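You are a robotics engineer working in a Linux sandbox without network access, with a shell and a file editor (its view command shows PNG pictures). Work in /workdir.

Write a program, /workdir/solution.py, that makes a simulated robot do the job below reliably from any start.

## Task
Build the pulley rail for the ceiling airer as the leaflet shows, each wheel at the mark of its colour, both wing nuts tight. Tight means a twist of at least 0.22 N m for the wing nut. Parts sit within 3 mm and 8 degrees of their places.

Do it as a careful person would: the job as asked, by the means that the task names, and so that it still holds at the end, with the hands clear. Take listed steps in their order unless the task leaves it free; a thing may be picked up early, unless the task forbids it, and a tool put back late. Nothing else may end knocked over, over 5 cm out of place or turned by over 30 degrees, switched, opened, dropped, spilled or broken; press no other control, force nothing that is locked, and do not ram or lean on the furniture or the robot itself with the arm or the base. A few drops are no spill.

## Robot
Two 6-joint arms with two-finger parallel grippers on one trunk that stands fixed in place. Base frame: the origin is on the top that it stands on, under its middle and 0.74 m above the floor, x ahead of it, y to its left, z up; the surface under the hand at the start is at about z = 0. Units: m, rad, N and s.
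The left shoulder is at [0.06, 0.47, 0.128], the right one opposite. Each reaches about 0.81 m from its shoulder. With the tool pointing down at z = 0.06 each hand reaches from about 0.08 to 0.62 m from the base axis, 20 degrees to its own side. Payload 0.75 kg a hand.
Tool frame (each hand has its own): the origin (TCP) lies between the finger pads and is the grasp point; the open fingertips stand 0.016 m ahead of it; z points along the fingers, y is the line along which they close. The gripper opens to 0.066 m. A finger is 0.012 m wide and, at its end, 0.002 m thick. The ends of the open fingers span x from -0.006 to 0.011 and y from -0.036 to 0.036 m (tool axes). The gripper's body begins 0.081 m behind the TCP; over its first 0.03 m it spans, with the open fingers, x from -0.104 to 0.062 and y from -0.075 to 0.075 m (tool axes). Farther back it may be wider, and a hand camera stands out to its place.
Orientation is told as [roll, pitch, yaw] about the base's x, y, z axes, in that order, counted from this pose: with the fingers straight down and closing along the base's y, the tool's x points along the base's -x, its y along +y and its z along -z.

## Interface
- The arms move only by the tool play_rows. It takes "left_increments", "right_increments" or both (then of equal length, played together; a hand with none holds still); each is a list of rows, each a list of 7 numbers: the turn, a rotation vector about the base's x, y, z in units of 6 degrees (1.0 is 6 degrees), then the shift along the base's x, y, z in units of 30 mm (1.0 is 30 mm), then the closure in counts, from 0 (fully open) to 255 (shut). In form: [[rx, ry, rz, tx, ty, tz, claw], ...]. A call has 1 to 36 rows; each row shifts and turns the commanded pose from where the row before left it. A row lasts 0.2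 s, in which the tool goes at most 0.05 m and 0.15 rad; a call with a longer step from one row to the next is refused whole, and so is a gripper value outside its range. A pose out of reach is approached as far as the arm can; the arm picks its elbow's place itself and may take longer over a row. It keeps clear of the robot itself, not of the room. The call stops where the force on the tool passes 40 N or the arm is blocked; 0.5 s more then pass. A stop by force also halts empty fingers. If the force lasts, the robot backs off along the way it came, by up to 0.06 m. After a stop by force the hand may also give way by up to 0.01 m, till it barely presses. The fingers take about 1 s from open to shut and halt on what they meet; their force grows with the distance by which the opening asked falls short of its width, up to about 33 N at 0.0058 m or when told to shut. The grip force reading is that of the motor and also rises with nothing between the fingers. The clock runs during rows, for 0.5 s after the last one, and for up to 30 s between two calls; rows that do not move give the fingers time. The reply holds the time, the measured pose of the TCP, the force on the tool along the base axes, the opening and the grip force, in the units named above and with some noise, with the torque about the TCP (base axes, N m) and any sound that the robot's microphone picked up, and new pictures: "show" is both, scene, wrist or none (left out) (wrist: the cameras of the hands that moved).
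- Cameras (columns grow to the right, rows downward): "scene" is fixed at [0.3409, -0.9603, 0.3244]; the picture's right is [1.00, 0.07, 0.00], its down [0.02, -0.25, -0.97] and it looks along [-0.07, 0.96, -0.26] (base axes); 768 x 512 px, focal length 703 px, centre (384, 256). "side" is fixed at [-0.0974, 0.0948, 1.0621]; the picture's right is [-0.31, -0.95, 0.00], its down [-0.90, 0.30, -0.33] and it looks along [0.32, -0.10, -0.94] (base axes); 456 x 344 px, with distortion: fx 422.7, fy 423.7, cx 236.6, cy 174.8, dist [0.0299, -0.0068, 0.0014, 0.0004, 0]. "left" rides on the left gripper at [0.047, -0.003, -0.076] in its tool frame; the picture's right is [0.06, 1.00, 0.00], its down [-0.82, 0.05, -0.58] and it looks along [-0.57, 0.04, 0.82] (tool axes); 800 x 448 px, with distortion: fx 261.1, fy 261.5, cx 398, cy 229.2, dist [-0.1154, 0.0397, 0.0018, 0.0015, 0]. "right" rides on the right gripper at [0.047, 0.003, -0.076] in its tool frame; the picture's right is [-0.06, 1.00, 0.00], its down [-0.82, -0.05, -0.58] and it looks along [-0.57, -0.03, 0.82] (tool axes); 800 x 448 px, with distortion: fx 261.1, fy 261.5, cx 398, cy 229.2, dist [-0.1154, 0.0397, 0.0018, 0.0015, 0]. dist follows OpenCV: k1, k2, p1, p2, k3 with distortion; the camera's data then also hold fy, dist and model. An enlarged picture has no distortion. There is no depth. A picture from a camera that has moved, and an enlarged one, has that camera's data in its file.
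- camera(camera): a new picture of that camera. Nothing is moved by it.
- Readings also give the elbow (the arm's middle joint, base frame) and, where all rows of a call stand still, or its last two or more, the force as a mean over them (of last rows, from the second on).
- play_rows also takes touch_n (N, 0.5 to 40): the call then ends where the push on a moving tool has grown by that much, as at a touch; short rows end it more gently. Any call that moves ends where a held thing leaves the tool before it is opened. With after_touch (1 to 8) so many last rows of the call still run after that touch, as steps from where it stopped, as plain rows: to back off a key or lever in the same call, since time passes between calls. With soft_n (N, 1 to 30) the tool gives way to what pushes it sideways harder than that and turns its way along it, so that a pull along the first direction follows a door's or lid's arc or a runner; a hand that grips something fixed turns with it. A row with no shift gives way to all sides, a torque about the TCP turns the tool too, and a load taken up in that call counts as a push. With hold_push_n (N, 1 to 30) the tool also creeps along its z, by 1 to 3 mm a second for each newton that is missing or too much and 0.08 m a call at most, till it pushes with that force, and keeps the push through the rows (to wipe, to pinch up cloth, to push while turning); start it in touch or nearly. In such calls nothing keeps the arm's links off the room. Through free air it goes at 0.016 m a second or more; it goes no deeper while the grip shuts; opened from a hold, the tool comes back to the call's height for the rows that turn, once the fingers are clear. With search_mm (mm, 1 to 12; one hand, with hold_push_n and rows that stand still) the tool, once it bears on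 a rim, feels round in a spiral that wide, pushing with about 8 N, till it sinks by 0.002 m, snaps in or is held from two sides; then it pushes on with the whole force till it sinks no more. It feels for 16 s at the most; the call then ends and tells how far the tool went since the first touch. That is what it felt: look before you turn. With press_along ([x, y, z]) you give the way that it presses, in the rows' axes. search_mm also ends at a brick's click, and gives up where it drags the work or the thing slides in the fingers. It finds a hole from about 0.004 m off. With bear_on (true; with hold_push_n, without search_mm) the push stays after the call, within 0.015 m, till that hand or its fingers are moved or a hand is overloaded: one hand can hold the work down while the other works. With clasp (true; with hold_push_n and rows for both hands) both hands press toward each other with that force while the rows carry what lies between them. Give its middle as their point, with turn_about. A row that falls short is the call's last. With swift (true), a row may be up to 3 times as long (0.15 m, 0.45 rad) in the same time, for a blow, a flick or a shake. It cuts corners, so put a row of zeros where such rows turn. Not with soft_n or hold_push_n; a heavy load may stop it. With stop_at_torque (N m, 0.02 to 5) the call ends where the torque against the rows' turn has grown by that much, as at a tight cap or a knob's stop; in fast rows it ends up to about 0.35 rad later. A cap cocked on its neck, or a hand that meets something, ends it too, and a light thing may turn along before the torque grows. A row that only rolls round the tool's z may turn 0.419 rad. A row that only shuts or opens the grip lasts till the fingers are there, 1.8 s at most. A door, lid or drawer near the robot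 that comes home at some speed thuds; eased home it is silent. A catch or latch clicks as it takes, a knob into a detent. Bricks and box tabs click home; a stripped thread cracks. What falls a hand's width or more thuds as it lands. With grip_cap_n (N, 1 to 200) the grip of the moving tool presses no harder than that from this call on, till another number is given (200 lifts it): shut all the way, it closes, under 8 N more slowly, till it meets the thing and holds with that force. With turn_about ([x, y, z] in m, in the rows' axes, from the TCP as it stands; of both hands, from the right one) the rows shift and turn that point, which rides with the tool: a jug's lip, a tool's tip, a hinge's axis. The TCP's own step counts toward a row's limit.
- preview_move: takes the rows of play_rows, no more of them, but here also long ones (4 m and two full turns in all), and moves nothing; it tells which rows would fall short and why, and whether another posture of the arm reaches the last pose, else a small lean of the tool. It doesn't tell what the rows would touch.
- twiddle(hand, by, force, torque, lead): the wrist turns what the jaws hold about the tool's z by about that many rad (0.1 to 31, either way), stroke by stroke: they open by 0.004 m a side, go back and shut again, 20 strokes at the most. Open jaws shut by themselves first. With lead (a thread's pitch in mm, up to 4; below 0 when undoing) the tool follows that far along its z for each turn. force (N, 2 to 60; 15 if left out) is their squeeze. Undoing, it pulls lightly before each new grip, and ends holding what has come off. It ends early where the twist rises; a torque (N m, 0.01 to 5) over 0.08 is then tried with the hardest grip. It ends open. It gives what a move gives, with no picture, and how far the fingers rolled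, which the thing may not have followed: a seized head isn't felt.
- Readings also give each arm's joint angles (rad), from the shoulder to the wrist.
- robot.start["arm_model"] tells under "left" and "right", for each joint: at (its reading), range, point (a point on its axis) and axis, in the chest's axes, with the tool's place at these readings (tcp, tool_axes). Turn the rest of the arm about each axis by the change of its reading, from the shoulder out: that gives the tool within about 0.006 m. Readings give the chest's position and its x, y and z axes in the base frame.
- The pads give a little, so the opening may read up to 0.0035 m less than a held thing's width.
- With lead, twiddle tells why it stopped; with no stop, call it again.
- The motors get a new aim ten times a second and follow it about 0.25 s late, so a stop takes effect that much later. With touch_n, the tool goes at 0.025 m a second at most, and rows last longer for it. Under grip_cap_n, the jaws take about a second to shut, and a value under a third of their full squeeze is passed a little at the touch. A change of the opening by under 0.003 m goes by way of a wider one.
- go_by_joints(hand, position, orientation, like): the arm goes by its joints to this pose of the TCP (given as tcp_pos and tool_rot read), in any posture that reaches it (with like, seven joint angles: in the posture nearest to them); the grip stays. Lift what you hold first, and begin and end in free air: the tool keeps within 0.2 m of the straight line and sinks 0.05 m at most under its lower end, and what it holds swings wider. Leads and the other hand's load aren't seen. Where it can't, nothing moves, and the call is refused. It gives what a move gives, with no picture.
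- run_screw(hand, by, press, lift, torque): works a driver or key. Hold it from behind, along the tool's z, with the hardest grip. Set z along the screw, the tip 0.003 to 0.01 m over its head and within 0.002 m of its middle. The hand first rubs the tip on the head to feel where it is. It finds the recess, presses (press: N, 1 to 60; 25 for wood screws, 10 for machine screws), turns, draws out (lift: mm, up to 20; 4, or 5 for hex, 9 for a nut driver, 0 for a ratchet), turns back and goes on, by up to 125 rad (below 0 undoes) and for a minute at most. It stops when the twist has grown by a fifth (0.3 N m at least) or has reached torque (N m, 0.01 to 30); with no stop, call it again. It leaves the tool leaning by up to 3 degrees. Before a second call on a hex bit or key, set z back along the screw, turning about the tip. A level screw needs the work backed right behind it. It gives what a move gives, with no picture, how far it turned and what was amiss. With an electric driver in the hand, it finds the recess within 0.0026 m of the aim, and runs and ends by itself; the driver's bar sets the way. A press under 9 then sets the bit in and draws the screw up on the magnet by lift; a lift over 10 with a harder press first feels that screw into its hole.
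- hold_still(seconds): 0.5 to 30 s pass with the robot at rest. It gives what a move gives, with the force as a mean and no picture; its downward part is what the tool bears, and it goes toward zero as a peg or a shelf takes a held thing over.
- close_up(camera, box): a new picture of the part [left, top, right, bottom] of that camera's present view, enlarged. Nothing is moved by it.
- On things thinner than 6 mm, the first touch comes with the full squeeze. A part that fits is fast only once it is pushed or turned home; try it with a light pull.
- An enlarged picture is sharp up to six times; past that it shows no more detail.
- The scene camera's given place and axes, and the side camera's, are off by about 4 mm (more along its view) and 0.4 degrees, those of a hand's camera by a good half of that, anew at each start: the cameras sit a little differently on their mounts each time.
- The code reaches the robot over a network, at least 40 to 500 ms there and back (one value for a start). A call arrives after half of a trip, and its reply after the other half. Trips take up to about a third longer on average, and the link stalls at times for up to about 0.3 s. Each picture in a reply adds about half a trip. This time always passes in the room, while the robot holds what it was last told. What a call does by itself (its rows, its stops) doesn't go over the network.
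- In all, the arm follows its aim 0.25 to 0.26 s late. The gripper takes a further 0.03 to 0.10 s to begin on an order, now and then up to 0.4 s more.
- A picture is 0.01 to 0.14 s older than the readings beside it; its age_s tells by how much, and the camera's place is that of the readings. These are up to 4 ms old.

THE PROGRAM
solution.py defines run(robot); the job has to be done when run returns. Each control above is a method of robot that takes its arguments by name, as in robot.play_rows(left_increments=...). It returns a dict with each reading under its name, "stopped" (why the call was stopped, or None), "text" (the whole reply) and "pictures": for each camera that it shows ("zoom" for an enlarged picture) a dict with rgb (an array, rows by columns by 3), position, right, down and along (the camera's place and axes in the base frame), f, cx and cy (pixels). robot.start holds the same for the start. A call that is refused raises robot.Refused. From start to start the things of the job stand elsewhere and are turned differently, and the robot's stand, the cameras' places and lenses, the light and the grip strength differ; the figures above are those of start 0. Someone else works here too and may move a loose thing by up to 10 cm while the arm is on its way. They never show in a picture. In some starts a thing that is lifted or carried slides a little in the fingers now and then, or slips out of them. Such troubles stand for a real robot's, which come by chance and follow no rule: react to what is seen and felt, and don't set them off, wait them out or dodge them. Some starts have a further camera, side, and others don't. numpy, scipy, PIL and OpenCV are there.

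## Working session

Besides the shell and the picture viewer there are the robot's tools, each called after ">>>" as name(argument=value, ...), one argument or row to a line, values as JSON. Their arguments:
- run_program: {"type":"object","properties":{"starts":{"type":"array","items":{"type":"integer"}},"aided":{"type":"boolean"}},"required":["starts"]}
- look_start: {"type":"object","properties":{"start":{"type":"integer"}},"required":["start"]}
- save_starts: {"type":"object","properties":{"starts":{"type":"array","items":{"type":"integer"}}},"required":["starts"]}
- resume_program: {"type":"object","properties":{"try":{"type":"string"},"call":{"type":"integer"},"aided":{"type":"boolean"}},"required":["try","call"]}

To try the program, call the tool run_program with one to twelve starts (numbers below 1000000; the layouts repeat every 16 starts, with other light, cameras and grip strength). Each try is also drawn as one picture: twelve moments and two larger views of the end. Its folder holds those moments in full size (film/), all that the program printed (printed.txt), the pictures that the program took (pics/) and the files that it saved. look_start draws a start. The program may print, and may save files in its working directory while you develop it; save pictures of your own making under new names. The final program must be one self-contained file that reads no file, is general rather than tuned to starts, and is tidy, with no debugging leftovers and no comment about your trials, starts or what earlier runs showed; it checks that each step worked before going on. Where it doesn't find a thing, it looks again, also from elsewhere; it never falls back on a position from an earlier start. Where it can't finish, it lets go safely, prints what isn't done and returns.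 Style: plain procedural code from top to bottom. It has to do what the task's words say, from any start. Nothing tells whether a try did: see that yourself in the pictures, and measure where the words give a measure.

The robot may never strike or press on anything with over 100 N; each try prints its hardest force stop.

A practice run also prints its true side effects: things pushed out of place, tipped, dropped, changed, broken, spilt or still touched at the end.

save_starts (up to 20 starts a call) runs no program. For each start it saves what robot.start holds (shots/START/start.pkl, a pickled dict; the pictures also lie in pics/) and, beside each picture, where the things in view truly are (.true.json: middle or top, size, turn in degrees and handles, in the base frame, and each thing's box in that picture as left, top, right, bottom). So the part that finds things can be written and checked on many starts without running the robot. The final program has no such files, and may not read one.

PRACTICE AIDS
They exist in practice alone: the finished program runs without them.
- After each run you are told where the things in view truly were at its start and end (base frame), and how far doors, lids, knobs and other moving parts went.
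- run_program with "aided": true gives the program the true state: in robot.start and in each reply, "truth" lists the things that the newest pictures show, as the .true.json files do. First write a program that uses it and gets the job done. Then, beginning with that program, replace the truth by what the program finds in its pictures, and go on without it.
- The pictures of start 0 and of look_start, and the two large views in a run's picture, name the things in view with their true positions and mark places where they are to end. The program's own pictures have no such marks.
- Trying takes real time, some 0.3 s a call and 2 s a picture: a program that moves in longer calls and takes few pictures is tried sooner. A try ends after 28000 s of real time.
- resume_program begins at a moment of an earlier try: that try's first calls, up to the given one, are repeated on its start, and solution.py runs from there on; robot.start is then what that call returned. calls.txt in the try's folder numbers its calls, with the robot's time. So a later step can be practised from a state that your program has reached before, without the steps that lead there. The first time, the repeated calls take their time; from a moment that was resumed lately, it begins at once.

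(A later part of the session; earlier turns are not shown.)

```bash
cd /workdir && cat src/k_look.py src/l_steps.py
```

```text
# ---------------------------------------------------------------- looking

def noted(arm, pic):
    """A picture, with what the hand was doing when it was taken."""
    pic = dict(pic, read=arm['read'], gap=arm['gap'], load=None)
    if arm['holds']:
        pic['load'] = apply(arm['holds']['pose'], hull_of(arm['holds']['kind']))
    return pic


def hull_of(kind):
    if kind == 'plate':
        return np.array([(x, y, z) for x in np.linspace(-0.16, 0.16, 33) for y in (-0.027, 0.027) for z in (0, 0.004)])
    part = shape_of(kind)
    return np.vstack([arc((0, 0, z), 0.001 + part['radius'] + 0.004 * (kind == 'bush' and z == 0), 16)[:, :3]
                      for z in (0, part['height'])])


def enlarged(job, arm, middle, times):
    half = np.array([400, 224]) / times
    middle = np.clip(middle, half, (800, 448) - half)
    box = [int(v) for v in np.r_[middle - half, middle + half]]
    return noted(arm, job['robot'].close_up(camera=arm['hand'], box=box)['pictures']['zoom'])


def picture_of(job, arm, point, radius):
    """An enlarged picture of what lies within a radius of a point."""
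    point = apply(inv(where(arm) @ true_mount(arm)), point)
    times = np.clip(224 * point[2] / (radius * arm['lens']['f']), 1.15, 5.5)
    return enlarged(job, arm, project(arm['lens'], point), times)


def view_from(job, arm, T):
    reply = move(job, arm, way_to(job, arm, T) if job['stands'] else [T], rest=2, show='wrist')
    return noted(arm, reply['pictures'][arm['hand']])


def park(job, arm):
    if np.linalg.norm(where(arm)[:2, 3] - (0.22, 0.42 * arm['side'])) > 0.03:
        T = hand_pose((0.22, 0.42 * arm['side'], 0.2), 0)
        move(job, arm, way_to(job, arm, T) if job['stands'] else [T])


def take_turn(job, arm):
    """Gets the other arm out of the way."""
    for other in job['arms'].values():
        if other is not arm:
            park(job, other)


def see_bars(job, arm, pic):
    """Fits the rail in a wide picture, and the plate while its height is known: on its rest, or on the rail."""
    for name in ('plate',) if plate_is_on(job) else ('rail',) if job['stands'] else ('rail', 'plate'):
        if name in job['found']:
            shown = follow_bar(job, arm, pic, name) is not None
        else:
            shown = find_bar(job, arm, pic, name)
        job['trace'].append((name[0], shown, job.pop('dbg', None)))  #D


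def seek_rail(job, arm):
    """Looks for the rail from above, wherever it may be; under the plate it is found by the plate."""
    name = 'plate' if plate_is_on(job) else 'rail'
    take_turn(job, arm)
    for x, y, z in ((0.28, 0.09, 0.22), (0.22, 0.06, 0.24), (0.34, 0.12, 0.22), (0.26, 0.16, 0.27)):
        pic = view_from(job, arm, hand_pose((x, arm['side'] * y, z), 0))
        shown = find_bar(job, arm, pic, name) or name in job['found'] and follow_bar(job, arm, pic, name) is not None
        job['trace'].append((name[0], shown, job.pop('dbg', None)))  #D
        if shown:
            if name == 'plate':
                tie(job, 'rail', 'plate')
            return pic
    raise Setback('the rail was not found')


def calibrate(job, arm):
    """Learns how the camera sits on the hand, and the joints' offsets from several views of the rail."""
    side = arm['side']
    take_turn(job, arm)
    set_gap(job, arm, 0.03)
    for x, y in ((0.28, 0.09), (0.22, 0.2), (0.34, 0.2)):
        move(job, arm, [hand_pose((x, side * y, 0.22), 0)])
        if learn_fingers(job, arm, enlarged(job, arm, (398, 185), 3)):
            break
    set_gap(job, arm, FULL_GAP)
    first = seek_rail(job, arm)
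    x, y, _ = job['state'][SLOTS['rail']]
    for dx, dy, z, yaw, tilt in ((0, 0.11, 0.13, 0, 0), (0, 0.14, 0.12, -1.57, 0), (0.03, 0.14, 0.13, 1.2, 0),
                                 (-0.03, 0.09, 0.11, -0.9, 0.3)):
        for inward in (0, 0.03, 0.06, 0.09):
            T = hand_pose((x + dx, y + side * (dy + inward), z), side * yaw, tilt)
            if strain(arm, T) < np.inf:
                see_bars(job, arm, view_from(job, arm, T))
                break
    return [(arm, first)]


def survey(job, arm, shift=0.0):
    """Wide pictures of this arm's side of the table."""
    take_turn(job, arm)
    stations = [(0.37, 0.11, 0.23, 0), (0.24, 0.08, 0.22, -0.1), (0.16, 0.15, 0.22, -0.45), (0.18, 0.3, 0.24, -0.3),
                (0.28, 0.28, 0.25, 0), (0.43, 0.25, 0.27, 0), (0.47, 0.38, 0.28, 0.1), (0.3, 0.46, 0.26, -0.1)]
    views = []
    for x, y, z, tilt in stations:
        views.append(view_from(job, arm, hand_pose((x - shift, arm['side'] * (y + shift), z), 0, tilt)))
        see_bars(job, arm, views[-1])
    return [(arm, pic) for pic in views]


def read_marks(job, views):
    """The colour of the mark at each axle."""
    samples = [[] for _ in AXLES]
    for arm, pic in views:
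        T, blind = inv(true_camera(arm, pic)) @ bar_pose(job, 'rail'), behind_fingers(arm, pic)
        for found, (x, _) in zip(samples, AXLES):
            uv = in_picture(pic, T, line((x - 0.007, -0.02, RAIL_TOP), (x + 0.007, -0.02, RAIL_TOP), 5), blind)[1]
            found += [tones(pic)[v, u, 1:] for u, v in uv.round().astype(int)]
    if not all(samples):
        raise Setback('the marks on the rail were not seen')
    hues = [np.arctan2(*(np.median(found, axis=0) + (0.11, 0.14))[::-1]) for found in samples]
    known = {colour: np.arctan2(LOOKS[colour][5][0] + 0.14, LOOKS[colour][4][0] + 0.11) for colour in COLOURS}
    job['trace'].append((np.round(hues, 2), known))  #D
    return min(permutations(COLOURS), key=lambda order: sum(wrap(h - known[c]) ** 2 for h, c in zip(hues, order)))


def outline_of(kind):
    return plate_outline if kind == 'plate' else nut_outline if kind == 'nut' else partial(round_outline, family(kind))


def part_picture(job, arm, kind, T, margin):
    part = shape_of(kind)
    radius = 0.16 if kind == 'plate' else part['radius'] + margin
    return picture_of(job, arm, apply(T, (0, 0, part['height'] / 2)), radius)


def see_part(job, arm, kind, T, span, pic=None):
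    """The pose of a part that stands within span of the pose T and leans no other way, or None."""
    pic = pic or part_picture(job, arm, kind, T, 0.006 + span)
    camera = true_camera(arm, pic)
    yaws = {'nut': np.arange(-1.5, 1.6, 0.2), 'plate': (-0.04, -0.02, 0, 0.02, 0.04)}.get(kind, (0,))
    depth = 0.016 if kind == 'washer' else span / 2 + 0.002
    seen, share, _ = locate(pic, outline_of(kind), inv(camera) @ T, [0.02, 0.02, 3] + [span] * 2 + [0.012], span, depth,
                            behind_fingers(arm, pic), [(0, 0, yaw) for yaw in yaws])
    seen = camera @ seen
    job['trace'].append(('see', round(share, 2), ((seen - T)[:3, 3] * 1e3).round(1), np.degrees(seen[:2, 2]).round(1)))  #D
    return seen if share > 0.5 and seen[:3, 2] @ T[:3, 2] > 0.995 else None


def update_thing(job, arm, thing, span):
    """Looks closely at a thing on the table and corrects its place; tells whether it is there."""
    seen = see_part(job, arm, thing['kind'], thing_pose(thing), span)
    if seen is None or abs(seen[2, 3] - thing['z']) > (0.02 if thing['kind'] in ('washer', 'plate') else 0.006):
        return False
    thing.update(thing_at(thing['kind'], seen, thing['score']))
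    return True


def see_held(job, arm):
    """Measures how the part lies in the fingers."""
    held, mount = arm['holds'], true_mount(arm)
    pic = dict(part_picture(job, arm, held['kind'], where(arm) @ held['pose'], 0.009), load=None)
    turns = [(0, k * (0.025 if held['kind'] == 'plate' else 0.12), 0) for k in range(-3, 4)]
    seen, share, _ = locate(pic, outline_of(held['kind']), inv(mount) @ held['pose'], [0.03, 0.15, 0.1] + [0.005] * 3,
                            0.006, 0.005, behind_fingers(arm, pic), turns)
    job['trace'].append(('held', round(share, 2), (step_between(held['pose'], mount @ seen) * ([57.3] * 3 + [1e3] * 3)).round(1)))  #D
    if share > 0.45:
        held['pose'] = mount @ seen
    return share > 0.45


def see_rail(job, arm):
    """Brings the rail's place up to date from where the hand stands; returns the picture, or None."""
    name = 'plate' if plate_is_on(job) else 'rail'
    loosen(job, name, 0.002, 0.008)
    wide = name == 'plate' or (arm['holds'] and arm['holds']['kind'] == 'plate')
    pic = enlarged(job, arm, (398, 135), 1.15 if wide else 1.8)
    seen = follow_bar(job, arm, pic, name, 40)
    job['trace'].append(('rail', job.pop('dbg', None)))  #D
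    if name == 'plate':
        tie(job, 'rail', 'plate')
    return None if seen is None else pic


def see_stud(job, arm, seat):
    """Corrects the rail's place by where a stud stands in the plate's hole."""
    T = seat_pose(job, seat, z=0.0)
    pic = picture_of(job, arm, apply(T, (0, 0, 0.036)), 0.014)
    camera = true_camera(arm, pic)
    seen, share, _ = locate(pic, stud_outline, inv(camera) @ T, [1e-4] * 3 + [0.002, 0.002, 1e-4], 0.002, 0,
                            behind_fingers(arm, pic))
    shift = (camera @ seen - T)[:2, 3]
    job['trace'].append(('stud', round(share, 2), (shift * 1e3).round(1)))  #D
    if share > 0.5 and np.linalg.norm(shift) < 0.002:
        job['state'][SLOTS['rail']][:2] += shift

# ---------------------------------------------------------------- picking and placing

def part_pose(arm):
    return where(arm) @ arm['holds']['pose']


def carry(job, arm, goal, far=True):
    """Brings the held part to a pose."""
    T = goal @ inv(arm['holds']['pose'])
    arrive(job, arm, way_to(job, arm, T) if far else [T])


def let_go(job, arm):
    set_gap(job, arm, open_gap(release(arm)['kind']))
    move(job, arm, [raised(where(arm), 0.02), raised(at_travel_height(where(arm)), 0.01)])
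    if arm['unsure']:
        rebase(job, arm, aim_for(arm, where(arm)))


def lever_of(kind):
    return 0.145 if kind == 'plate' else 0.01


def pick(job, arm, thing, tilt, yaw):
    """Looks at a part, grips it and lifts it; False if it stands so that another grip has to be chosen."""
    kind, hold = thing['kind'], hold_of(thing['kind'], tilt)
    arm['claw'] = 255 * (1 - max(open_gap(kind), 0.04) / FULL_GAP)
    for span in (0.016, 0.008):
        before = thing_pose(thing, yaw)
        over = raised(before @ inv(hold), 0.05)
        arrive(job, arm, way_to(job, arm, over) if span > 0.01 else [over])
        if not update_thing(job, arm, thing, span):
            job['things'] = [other for other in job['things'] if other is not thing]
            raise Setback('the %s is not where it was' % kind)
        turn = wrap(thing['yaw'] - yaw, np.pi) * (kind in ('nut', 'plate'))
        if abs(turn) > 0.3:
            return False
        yaw += turn
        if np.linalg.norm(thing['place'] - before[:2, 3]) < 0.004 and abs(turn) < 0.02:
            break
    goal, lever = thing_pose(thing, yaw), min(lever_of(kind), 0.04)
    arm['claw'] = 255 * (1 - open_gap(kind) / FULL_GAP)
    settle(job, arm, hold, raised(goal, shape_of(kind)['height'] + 0.007 - GRIP_HEIGHT[family(kind)]), 0.001, lever)
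    on_peg = kind == 'washer' and thing['z'] > PEG_HEIGHT / 2
    hold, leeway = hold @ pose(shift=(0, 0, 0.003 * on_peg)), 0.0012 if kind in ('washer', 'plate') else 0.0022
    for short in (0, leeway / 2, leeway / 2):
        touched = lower(job, arm, hold, raised(goal, short), lever, touch_n=7)
        above = (where(arm) @ hold - goal)[2, 3]
        job['trace'].append(('at', ((where(arm) @ hold - goal)[:3, 3] * 1e3).round(1)))  #D
        if touched or above < leeway:
            break
    if above > leeway + 0.001 and apply(where(arm), gripper_points(arm['gap']))[:, 2].min() > 0.002:
        raise Setback('something is in the way of the fingers at the %s' % kind)
    set_gap(job, arm, 0)
    arm['holds'] = dict(kind=kind, pose=inv(where(arm)) @ goal, sag=arm['sag'])
    arm['holds']['pose'][1, 3] = 0
    job['things'] = [other for other in job['things'] if other is not thing]
    job['trace'].append(('gap', arm['gap']))  #D
    if not grips(arm, kind):
        let_go(job, arm)
        raise Setback('the %s was not gripped' % kind)
    rise(job, arm, 0.04)
    if kind == 'plate':
        carry(job, arm, raised(pose((0, 0, yaw), goal[:3, 3]), 0.05), far=False)
    return True


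def put_down(job, arm, place, yaw):
    """Stands the held part on the table."""
    kind, goal = arm['holds']['kind'], pose((0, 0, yaw), place)
    carry(job, arm, raised(goal, 0.04))
    see_held(job, arm)
    settle(job, arm, arm['holds']['pose'], raised(goal, 0.002), 0.003)
    lower(job, arm, arm['holds']['pose'], raised(goal, -0.006), step=0.0015, touch_n=4)
    job['trace'].append(('down', (part_pose(arm)[2, 3] * 1e3).round(1)))  #D
    job['things'].append(thing_at(kind, placed(goal, np.r_[part_pose(arm)[:2, 3], place[2]])))
    let_go(job, arm)


def fetch(job, seat, wanted):
    """Gets a part for a seat into a hand that can fit it, by way of the table if need be."""
    kind = seat[0]
    for _ in range(6):
        likely = likeliest(job, kind, wanted)
        if not likely:
            raise Setback('no %s was found' % kind)
        thing = max(likely, key=lambda thing: thing['place'][1] + (thing['score'] == 1))
        arm, tilt, yaw, taker = feasible_plan(job, thing, seat)
        if pick(job, arm, thing, tilt, yaw):
            if taker is None:
                return arm
            put_down(job, arm, *handover_spot(job, arm, taker, kind, arm['holds']['pose']))
    raise Setback('no %s could be fetched' % kind)


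def pin_top(seat):
    return PIN_TOP if seat[1:3] in PINS else AXLE_TOP if seat[1:3] in AXLES else STUD_TOP


def line_up(job, arm, seat, turn, far):
    """Brings the held part just over its pin, by what the hand's camera shows of both.

    A part that would hide its pin is first held beside it. Tells whether it worked; None if the rail is not there."""
    over = partial(seat_pose, job, seat, turn, pin_top(seat) + 0.001)
    aside = {'plate': (0, 0.066 * np.sign(over()[0, 1]), 0), 'washer': (0.02, 0, 0), 'nut': (0.03, 0, 0)}.get(seat[0])
    carry(job, arm, raised(over(), 0.023) @ pose(shift=aside or (0, 0, 0)), far)
    if see_rail(job, arm) is None:
        return None
    if not see_held(job, arm):
        return False
    if seat[0] in ('washer', 'nut'):
        see_stud(job, arm, seat)
    if aside:
        carry(job, arm, raised(over(), 0.015), far=False)
    return settle(job, arm, arm['holds']['pose'], over(), 0.0008, lever_of(seat[0]))


def rock_down(job, arm, level):
    """Eases a part that has stuck on down, till it is below a level; tells whether it got there."""
    for force, sway in ((4, 0), (5, 0.012), (7, 0.022)):
        job['trace'].append(('z', ((part_pose(arm) - job['goal'])[:3, 3] * 1e3).round(1)))  #D
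        if part_pose(arm)[2, 3] < level:
            break
        rock(job, arm, force, sway)
    return part_pose(arm)[2, 3] < level


def push_on(job, arm, seat, turn):
    """Slides the held part down its pin; tells whether it got to its seat.

    A wheel has to find its bush. A washer is let go early, as the fingertips stand out below it."""
    over, hold, lever = partial(seat_pose, job, seat, turn), arm['holds']['pose'], lever_of(seat[0])
    rim, end = pin_top(seat), seat[3] + 0.005 * (seat[0] == 'washer')
    job['goal'] = over()  #D
    if seat[0] in COLOURS:
        rim = BUSH_TOP
        lower(job, arm, hold, over(rim + 0.002), step=0.002)
    lower(job, arm, hold, over(rim - 0.005), lever, step=0.0015)
    if not rock_down(job, arm, rim - 0.004):
        return False
    if part_pose(arm)[2, 3] > end:
        rise(job, arm, end - 0.002 - part_pose(arm)[2, 3], 0.003)
    return rock_down(job, arm, end + 0.003) and np.linalg.norm((part_pose(arm) - over())[:2, 3]) < 0.007


def seat_turn(job, arm, seat):
    cost, yaw = seat_yaws(job, arm, arm['holds']['pose'], seat)[0]
    if cost == np.inf:
        raise Setback('the seat of the %s is out of reach' % seat[0])
    return yaw - job['state'][SLOTS['rail']][2]


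def is_seated(job, arm, seat):
    """Looks whether a part that was let go sits where it belongs, if need be from several places."""
    above = where(arm)
    for number, shift in enumerate(((0, 0, 0), (0.015, 0, 0), (0, 0.02, -0.01), (0, -0.02, -0.01))):
        if number:
            move(job, arm, [above @ pose(shift=shift)], rest=2)
        pic, goal = see_rail(job, arm), seat_pose(job, seat)
        if seat[0] == 'nut':
            goal = pose((0, 0, job['nut_yaw']), raised(goal, 0.008)[:3, 3])
        seen = see_part(job, arm, seat[0], goal, 0.004, None if number or seat[0] == 'nut' else pic)
        if seen is not None and (np.abs(seen - goal)[:3, 3] < (0.003, 0.003, 0.005)).all():
            return True
    return False


def insert(job, arm, seat):
    kind, turn, far = seat[0], seat_turn(job, arm, seat), True
    job['trace'].append(('turn', round(np.degrees(wrap(turn)))))  #D
    for _ in range(6):
        lined_up = line_up(job, arm, seat, turn, far)
        if lined_up and (start_thread if kind == 'nut' else push_on)(job, arm, seat, turn):
            break
        rise(job, arm, max(pin_top(seat) - part_pose(arm)[2, 3], 0) + 0.025)
        far = lined_up is None
        if far:
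            seek_rail(job, arm)
            turn = seat_turn(job, arm, seat)
    else:
        raise Setback('the %s does not go on its pin' % kind)
    job['nut_yaw'] = yaw_of(part_pose(arm))
    let_go(job, arm)
    job['fitted'].append((family(kind),) + seat[1:])
    if kind == 'plate':
        tie(job, 'plate', 'rail')
    if not is_seated(job, arm, seat):
        job['fitted'].pop()
        raise Setback('the %s is not on its seat' % kind)
```

```bash
cd /workdir && cat src/m_nuts.py src/z_run.py src/j_plan.py
```

```text
# ---------------------------------------------------------------- the wing nuts
# The wrist turns a nut half a turn at a time, up to a roll of ROLL_END, and only ever forward while it grips.

def roll(job, arm, angle, step, rest, **options):
    """Rolls the hand; returns the twist against it, and whether the call was stopped."""
    count = max(int(np.ceil(angle / step)), 1)
    aims = [arm['aim'] @ about(2, angle * k / count) for k in range(1, count + 1)]
    reply = play(job, arm, aims + aims[-1:] * rest, **options)
    return reply[arm['hand'] + '_torque'][2], bool(reply['stopped'])


def stroke(job, arm):
    return roll(job, arm, ROLL_END - joints(arm, arm['aim'])[5], 0.12, 1, stop_at_torque=0.15)


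def start_thread(job, arm, seat, turn):
    """Presses the held nut on the stud's tip and gives it its first half turn; False if it misses the tip."""
    tip = seat_pose(job, seat, turn, STUD_TOP - 0.0035)
    lower(job, arm, arm['holds']['pose'], tip, step=0.0015)
    job['trace'].append(('tip', ((part_pose(arm) - seat_pose(job, seat))[:3, 3] * 1e3).round(1), job['robot'].last[arm['hand'] + '_contact_force']))  #D
    if np.linalg.norm((part_pose(arm) - tip)[:2, 3]) > 0.0025:
        return False
    stroke(job, arm)
    job['trace'].append(('stroke', job['robot'].last['stopped'], ((part_pose(arm) - seat_pose(job, seat))[:3, 3] * 1e3).round(1)))  #D
    return True


def draw_up(job, arm, goal):
    """Turns on in short steps until the twist reads as much as the goal, or the wrist is at its end."""
    while joints(arm, arm['aim'])[5] < ROLL_END + 0.2:
        twist, stopped = roll(job, arm, 0.04, 0.02, 3)
        job['trace'].append(twist)  #D
        if stopped:
            raise Setback('the hand was stopped while it turned the nut')
        if twist >= goal:
            return True
    return False


def across_hub(arm, nut):
    """The nut's upright pose, with that one of its two yaws which leaves the wrist a long stroke."""
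    waist = np.arctan2(*(nut[:2, 3] - arm['shoulder'][:2])[::-1])
    middle = waist - (ROLL_END - np.pi)
    return pose((0, 0, middle + wrap(yaw_of(nut) - middle, np.pi)), nut[:3, 3])


def look_at_nut(job, arm, nut, hold):
    """Brings the open hand over a nut on its stud, and returns the nut's pose."""
    arm['claw'] = 255 * (1 - NUT_CLEAR / FULL_GAP)
    for span in (0.007, 0.012, 0.012, 0.012):
        over = raised(nut, 0.014) @ inv(hold)
        near = np.linalg.norm((over - where(arm))[:2, 3]) < 0.015
        arrive(job, arm, [raised(where(arm), 0.012), over] if near else way_to(job, arm, over))
        seen = see_part(job, arm, 'nut', nut, span)
        if seen is not None:
            turn, shift = wrap(yaw_of(seen) - yaw_of(nut), np.pi), np.linalg.norm((seen - nut)[:2, 3])
            nut = pose((0, 0, yaw_of(nut) + turn), seen[:3, 3])
            if abs(turn) < 0.25 and shift < 0.006:
                return nut
            nut = across_hub(arm, nut)
    raise Setback('the nut was not seen on its stud')


def tighten(job, seat):
    """Runs a nut down its stud, looking at it before each new grip, and draws it tight."""
    arm = min(job['arms'].values(), key=lambda arm: np.linalg.norm(arm['shoulder'] - seat_pose(job, seat)[:3, 3]))
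    take_turn(job, arm)
    nut = across_hub(arm, pose((0, 0, job['nut_yaw']), seat_pose(job, seat, z=0.037)[:3, 3]))
    hold, idle = hold_of('nut', 0), [0.1]
    for number in range(26):
        before, nut = nut, look_at_nut(job, arm, nut, hold)
        if number:
            # A nut that is gripped beside the roll axis drags the rail along, by twice that distance a stroke.
            hold[0, 3] = np.clip(hold[0, 3] + 0.35 * where(arm)[:3, 0] @ (nut - before)[:3, 3], -0.001, 0.005)
        for height in (0.0035, 0.0005):
            lower(job, arm, hold, raised(nut, height))
        set_gap(job, arm, 0)
        if not grips(arm, 'nut'):
            raise Setback('the nut was not gripped on its stud')
        twist, stopped = stroke(job, arm)
        job['trace'].append(('N', round(nut[2, 3] * 1e3, 1), round(hold[0, 3] * 1e3, 1), twist, stopped))  #D
        idle += [twist] * (not stopped)
        tight = stopped and draw_up(job, arm, np.median(idle) + TIGHT_TWIST)
        set_gap(job, arm, NUT_CLEAR)
        nut = across_hub(arm, placed(where(arm) @ hold, nut[:3, 3]))
        if arm['unsure']:
            rise(job, arm, 0.03)
        if tight:
            if look_at_nut(job, arm, nut, hold)[2, 3] > NUT_SEAT + 0.004:
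                raise Setback('the nut jams above its seat')
            rise(job, arm, 0.04)
            see_rail(job, arm)
            return
    raise Setback('the nut does not come tight')


# ---------------------------------------------------------------- the job

def make_job(robot):
    job = dict(robot=robot, arms={hand: make_arm(robot.start, hand) for hand in ('left', 'right')},
               fitted=[], things=[], others=np.zeros((0, 4)))
    job['trace'] = []  #D
    return job


def prepare(job):
    """Calibrates both arms, maps the table and reads the rail's marks."""
    job.update(found=set(), stands=[])
    start_filter(job)
    for arm in job['arms'].values():
        rebase(job, arm, hand_pose((0.22, 0.42 * arm['side'], 0.22), 0))
    views = []
    for arm in job['arms'].values():
        views += calibrate(job, arm) + survey(job, arm)
        say(job, 'calibrated', np.degrees(arm['errors'][:6]).round(1))  #D
    if 'plate' not in job['found']:
        raise Setback('the plate was not found')
    job['rest'], job['things'] = bar_pose(job, 'plate'), things_in(job, views)
    job['stands'] = stands_of(job)
    chart(job, views)
    job['marks'] = read_marks(job, views)
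    say(job, job['marks'], [(t['kind'], round(float(t['score']), 2)) for t in job['things']])  #D


def free_hands(job):
    """Puts down what a hand holds, and lifts both hands clear of the work."""
    for arm in job['arms'].values():
        if arm['holds']:
            kind, hold = arm['holds']['kind'], arm['holds']['pose']
            rise(job, arm, 0.04)
            if kind == 'plate':
                put_down(job, arm, job['rest'][:3, 3], grip_yaws(arm, kind, yaw_of(job['rest']))[0])
            else:
                put_down(job, arm, *handover_spot(job, arm, arm, kind, hold))
        elif where(arm)[2, 3] < TRAVEL_HEIGHT:
            set_gap(job, arm, arm['gap'] + 0.012 * (arm['claw'] == 255))
            rise(job, arm, TRAVEL_HEIGHT + 0.01 - where(arm)[2, 3])
        if arm['unsure']:
            rebase(job, arm, aim_for(arm, where(arm)))


def look_again(job, shift):
    """Maps the table anew, from places that lie a little beside the former ones."""
    views = []
    for arm in job['arms'].values():
        arm['claw'] = 0.0
        with suppress(Setback):
            views.append((arm, seek_rail(job, arm)))
        views += survey(job, arm, shift)
    job['things'] = things_in(job, views)
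    chart(job, views)
    say(job, [(t['kind'], t['place'].round(3), round(float(t['score']), 2)) for t in job['things']])  #D


def seats_of(job):
    """The leaflet's steps; each seat is a kind of part and its place on the rail."""
    def leftmost_first(kind, places, z):
        return sorted(((kind, x, y, z) for x, y in places), key=lambda seat: -seat_pose(job, seat)[1, 3])
    return (leftmost_first('spacer', STUDS, RAIL_TOP) + leftmost_first('roller', PINS, RAIL_TOP)
            + leftmost_first('bush', AXLES, RAIL_TOP)
            + [(colour, x, y, RAIL_TOP + 0.002) for colour, (x, y) in zip(job['marks'], AXLES)]
            + [('plate', 0.0, 0.0, PLATE_SEAT)]
            + leftmost_first('washer', STUDS, WASHER_SEAT) + leftmost_first('nut', STUDS, NUT_SEAT))


def fit_part(job, seat, wanted):
    if (family(seat[0]),) + seat[1:] not in job['fitted']:
        insert(job, fetch(job, seat, wanted), seat)
    if seat[0] == 'nut':
        tighten(job, seat)


def persist(job, step):
    """Does a step; after a setback it frees the hands, looks again and tries anew. Tells whether it worked."""
    for attempt in range(5):
        try:
            if attempt:
                free_hands(job)
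            if attempt and 'marks' in job:
                look_again(job, 0.012 * (attempt - 2))
            step()
            return True
        except (Setback, job['robot'].Refused) as setback:
            say(job, 'Setback:', setback)  #D
            print('Setback:', setback)
    return False


def withdraw(job):
    free_hands(job)
    for arm in job['arms'].values():
        park(job, arm)


def build(job):
    seats = seats_of(job)
    for number, seat in enumerate(seats):
        if number < job.get('first', 0): continue  #D
        checkpoint(job, number)  #D
        wanted = sum(other[0] == seat[0] for other in seats[number:])
        if not persist(job, partial(fit_part, job, seat, wanted)):
            print('Not done:', ', '.join(other[0] for other in seats[number:]))
            return
    checkpoint(job, len(seats))  #D
    print('The rail is built and both wing nuts are tight.')


def run(robot):
    robot = Rec(robot)  #D
    job = make_job(robot)
    if persist(job, partial(prepare, job)):
        build(job)
    else:
        print('Not done: nothing was fitted.')
    try:
        withdraw(job)
    except (Setback, robot.Refused) as setback:
        print('The hands could not be withdrawn:', setback)

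# ---------------------------------------------------------------- choosing grasps and ways

def family(kind):
    return 'wheel' if kind in COLOURS else kind


def hold_of(kind, tilt):
    """The pose in the tool that a part gets when it is gripped with this tilt.

    A nut lies near the axis that the tool rolls about; the plate is gripped beside its middle, clear of the rollers."""
    T = hand_pose((0, 0, 0), 0, tilt)
    dip = (((FINGER - PAD) @ T[:3, :3].T)[:, 2]).min() + FINGER[0, 2] - PAD[2]
    ahead = {'plate': 0.012, 'nut': 0.002 - PAD[0]}.get(kind, 0)
    T[:3, 3] = (ahead, 0, GRIP_HEIGHT[family(kind)] - dip) - T[:3, :3] @ PAD
    return inv(T)


def tool_at(hold, place, yaw):
    return pose((0, 0, yaw), place) @ inv(hold)


def open_gap(kind):
    return min(GRIP_WIDTH[family(kind)] + (0.018 if kind in ('bush', 'nut') else 0.014), FULL_GAP)


def gripper_points(gap):
    points = []
    for up in (0, 0.004, 0.009, 0.016, 0.026, 0.04, 0.06):
        for x in np.linspace(-0.001 - 0.35 * up, 0.0086 + 0.19 * up, 4):
            points += [(x, s * (gap / 2 + y), 0.0144 - up) for s in (1, -1) for y in (0, 0.0016 + 0.5 * up)]
    points += [(x, y, -0.08) for x in (-0.035, 0, 0.035) for y in (-0.075, -0.05, 0.05, 0.075)]
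    points += [(x, y, -0.08) for x in (-0.104, -0.07, 0.062) for y in (-0.03, 0, 0.03)]
    return np.array(points + [(x, y, -0.068) for x in (0.04, 0.06) for y in (-0.021, 0, 0.021)])


def obstacles(job, but=None):
    """Upright cylinders (x, y, radius, top): those known closely, and those known roughly."""
    close = []
    for thing in job['things']:
        kind = thing['kind']
        if thing is not but and kind == 'plate':
            along = np.array([np.cos(thing['yaw']), np.sin(thing['yaw'])])
            close += [(*(thing['place'] + x * along), 0.029, thing['z'] + PLATE_THICK)
                      for x in np.linspace(-0.14, 0.14, 15)]
        elif thing is not but:
            close.append((*thing['place'], shape_of(kind)['radius'] + 0.004 * (kind == 'bush') + 0.002, 0.021))
    on_rail = [(x, y, radius, top) for places, radius, top in
               ((STUDS, 0.004, STUD_TOP), (AXLES, 0.004, AXLE_TOP), (PINS, 0.0025, PIN_TOP)) for x, y in places]
    on_rail += [(x, y, 0.012, RAIL_TOP) for x in np.linspace(-0.17, 0.17, 21) for y in (-0.017, 0.002, 0.021)]
    for kind, x, y, z in job['fitted']:
        if kind == 'plate':
            on_rail += [(x, 0, 0.026, z + PLATE_THICK) for x in np.linspace(-0.14, 0.14, 15)]
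        else:
            on_rail.append((x, y, PARTS[kind]['radius'], z + PARTS[kind]['height']))
    on_rail = np.array(on_rail)
    on_rail[:, :2] = apply(bar_pose(job, 'rail'), on_rail[:, :3] * (1, 1, 0))[:, :2]
    rough = [(0, 0, 0.04, 1.0)] + [(*arm['shoulder'][:2], 0.07, 0.2) for arm in job['arms'].values()]
    return np.vstack([on_rail] + close + job['stands']), np.vstack([job['others'], rough])


def clearance(points, cylinders):
    middle = points[:, :2].mean(0)
    cylinders = cylinders[(np.linalg.norm(cylinders[:, :2] - middle, axis=1) < 0.24)
                          & (cylinders[:, 3] > points[:, 2].min() - 0.03)]
    if not len(cylinders):
        return 1.0
    x, y, radius, top = cylinders.T
    aside = np.hypot(points[:, :1] - x, points[:, 1:2] - y) - radius
    return np.maximum(aside, points[:, 2:] - top).min()


def crowding(points, close, rough):
    """A cost that grows as the points come near to obstacles."""
    tight, loose = clearance(points, close), clearance(points, rough)
    return 3 * max(1 - tight / 0.008, 0) ** 2 + 20 * (tight < 0) + 3 * max(1 - loose / 0.025, 0) ** 2


def strain(arm, T):
    """A cost that grows toward the ends of the arm's reach."""
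    q = joints(arm, T)
    if not 0.58 < q[2] < 2.95 or q[1] > 1.15 or abs(q[3]) > 1.3 or not 0.35 < q[4] < 2.1 or abs(q[5]) > 2.8:
        return np.inf
    return 0.05 * q[5] ** 2 + 0.1 * q[3] ** 2 + 8 * max(1.1 - q[2], 0) ** 2


def grip_yaws(arm, kind, yaw):
    """The yaws that suit a part at this yaw: across a nut's hub, along the plate away from the shoulder."""
    if kind == 'plate':
        return [yaw + np.pi * (np.sin(yaw) * arm['side'] > 0)]
    return [yaw, yaw + np.pi] if kind == 'nut' else None


def at_travel_height(T):
    return raised(T, max(TRAVEL_HEIGHT - T[2, 3], 0))


def ranked_yaws(arm, hold, place, gap, around, yaws=None):
    """The yaws with which the arm can hold a part at a place, as (cost, yaw), the best first."""
    points, ranked = gripper_points(gap), []
    for yaw in np.radians(np.arange(0, 360, 15)) if yaws is None else yaws:
        T = tool_at(hold, place, yaw)
        cost = strain(arm, raised(T, 0.02))
        if cost + strain(arm, at_travel_height(T)) < np.inf:
            ranked.append((cost + crowding(apply(T, points), *around), yaw))
    return sorted(ranked) or [(np.inf, 0.0)]


def way_to(job, arm, goal, points=None):
    """Corners of the clearest way to a pose: up, across and down."""
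    start, end = at_travel_height(where(arm)), at_travel_height(goal)
    points = gripper_points(arm['gap']) if points is None else points
    hub = (0.24, 0.2 * arm['side'], 0.13)
    ways = [[], [placed(end, start[:3, 3])], [placed(start, end[:3, 3])], [placed(start, hub), placed(end, hub)],
            [raised(start, 0.06), raised(end, 0.06)]]
    rough, best = obstacles(job)[1], (np.inf, [])
    for number, corners in enumerate(ways):
        chain = [start] + corners + [end]
        poses = [T for a, b in zip(chain, chain[1:]) for T in between(arm, a, b)]
        cost = 0.05 * number + max(3 * max(1 - clearance(apply(T, points), rough) / 0.02, 0) ** 2
                                   + 10 * (joints(arm, T)[2] < 0.45) for T in poses)
        best = min(best, (cost, corners), key=lambda item: item[0])
        if cost < 0.3:
            break
    return [start] + best[1] + [end, goal]


def placed(T, place):
    T = T.copy()
    T[:3, 3] = place
    return T


def can_go(job, arm, poses):
    """Asks the robot whether it can keep clear of itself at the end of this way."""
    aims = route(arm, [aim_for(arm, T) for T in poses])
    chain = [arm['aim']] + aims[::-1][::len(aims) // 30 + 1][::-1]
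    reply = job['robot'].preview_move(**{arm['hand'] + '_increments': rows_of(chain, arm['claw'])})
    job['trace'].append('' if 'every row is in reach' in reply['text'] else 'no')  #D
    return 'every row is in reach' in reply['text']


def tilt_cost(tilt):
    return 2 * abs(tilt) + 3 * (tilt > 0.35) + 0.2 * (tilt < 0)


def seat_yaws(job, arm, hold, seat):
    """The yaws with which the arm can bring a part to its seat, as (cost, yaw), the best first."""
    along = job['state'][SLOTS['rail']][2]
    yaws = grip_yaws(arm, 'plate', along) if seat[0] == 'plate' else None
    if seat[0] in ('washer', 'nut'):
        yaws = wrap(along + np.pi / 2, np.pi) + np.radians([-30, -15, 0, 15, 30])
    place = seat_pose(job, seat)[:3, 3]
    close, rough = obstacles(job)
    own = (np.linalg.norm(close[:, :2] - place[:2], axis=1) < 1e-4) | (close[:, 3] <= seat[3] + 1e-4)
    return ranked_yaws(arm, hold, place, open_gap(seat[0]), (close[~own], rough), yaws)


def plan_transfer(job, thing, seat):
    """Ways to bring a part to its seat, the best first: (cost, arm, tilt, yaw to pick it, who takes it over)."""
    kind, around = thing['kind'], obstacles(job, thing)
    picks, fits = [], {}
    for arm in job['arms'].values():
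        for tilt in TILTS:
            hold = hold_of(kind, tilt)
            picks.append((arm, tilt, ranked_yaws(arm, hold, np.r_[thing['place'], thing['z']], open_gap(kind), around,
                                                 grip_yaws(arm, kind, thing['yaw']))))
            if abs(tilt) < {'nut': 0.1, 'plate': 0.5}.get(kind, 0.35):
                fits[arm['hand'], tilt] = seat_yaws(job, arm, hold, seat)[0][0]
    taker = min(fits, key=lambda key: fits[key] + tilt_cost(key[1]))
    indirect = np.inf if kind == 'plate' else 1 + fits[taker] + tilt_cost(taker[1])
    plans = []
    for arm, tilt, ranked in picks:
        direct = fits.get((arm['hand'], tilt), np.inf)
        plans += [(cost + tilt_cost(tilt) + min(direct, indirect), arm, tilt, yaw,
                   None if direct <= indirect else job['arms'][taker[0]]) for cost, yaw in ranked]
    return sorted((plan for plan in plans if plan[0] < np.inf), key=lambda plan: plan[0])


def feasible_plan(job, thing, seat):
    """The best of these ways in which the robot keeps clear of itself."""
    plans = plan_transfer(job, thing, seat)
    for _ in range(40):
        if not plans:
            break
        cost, arm, tilt, yaw, taker = plans[0]
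        take_turn(job, arm)
        grasp = tool_at(hold_of(thing['kind'], tilt), np.r_[thing['place'], thing['z']], yaw)
        if can_go(job, arm, way_to(job, arm, grasp)):
            say(job, thing['kind'], thing['place'].round(3), arm['hand'], tilt, round(np.degrees(yaw)), round(cost, 2), 'over' if taker else '')  #D
            return arm, tilt, yaw, taker
        plans = [plan for plan in plans if plan[1] is not arm or plan[2] != tilt or abs(wrap(plan[3] - yaw)) > 0.6]
    raise Setback('the %s is out of reach' % thing['kind'])


def seat_pose(job, seat, turn=0.0, z=None):
    """Where a part belongs, turned about its pin; with z, the same at that height."""
    return bar_pose(job, 'rail') @ pose((0, 0, turn), (seat[1], seat[2], seat[3] if z is None else z))


def handover_spot(job, giver, taker, kind, hold):
    """A clear place on the table, and a yaw, at which one hand can leave a part for the other."""
    close, rough = obstacles(job)
    solid, spots = np.vstack([close, rough]), []
    for x in np.arange(0.1, 0.46, 0.015):
        for y in np.arange(-0.2, 0.21, 0.015):
            room = (np.hypot(solid[:, 0] - x, solid[:, 1] - y) - solid[:, 2]).min()
            far = np.linalg.norm(taker['shoulder'][:2] - (x, y))
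            if room > shape_of(kind)['radius'] + 0.012:
                spots.append((30 * max(0.055 - room, 0) + 15 * max(far - 0.52, 0) + 0.5 * abs(y) + 5 * max(0.16 - x, 0)
                              + 15 * max(np.linalg.norm(giver['shoulder'][:2] - (x, y)) - 0.52, 0), x, y))
    best = (np.inf, None, 0.0)
    for cost, x, y in sorted(spots)[:40]:
        if cost > best[0]:
            break
        ranked = ranked_yaws(giver, hold, (x, y, 0), open_gap(kind), (close, rough))
        for give, yaw in ranked[:4 if kind == 'nut' else 1]:
            take = ranked_yaws(taker, hold_of(kind, 0), (x, y, 0), open_gap(kind), (close, rough),
                               grip_yaws(taker, kind, yaw))[0][0]
            best = min(best, (cost + give + take, np.array([x, y, 0]), yaw), key=lambda item: item[0])
    return best[1:]
```

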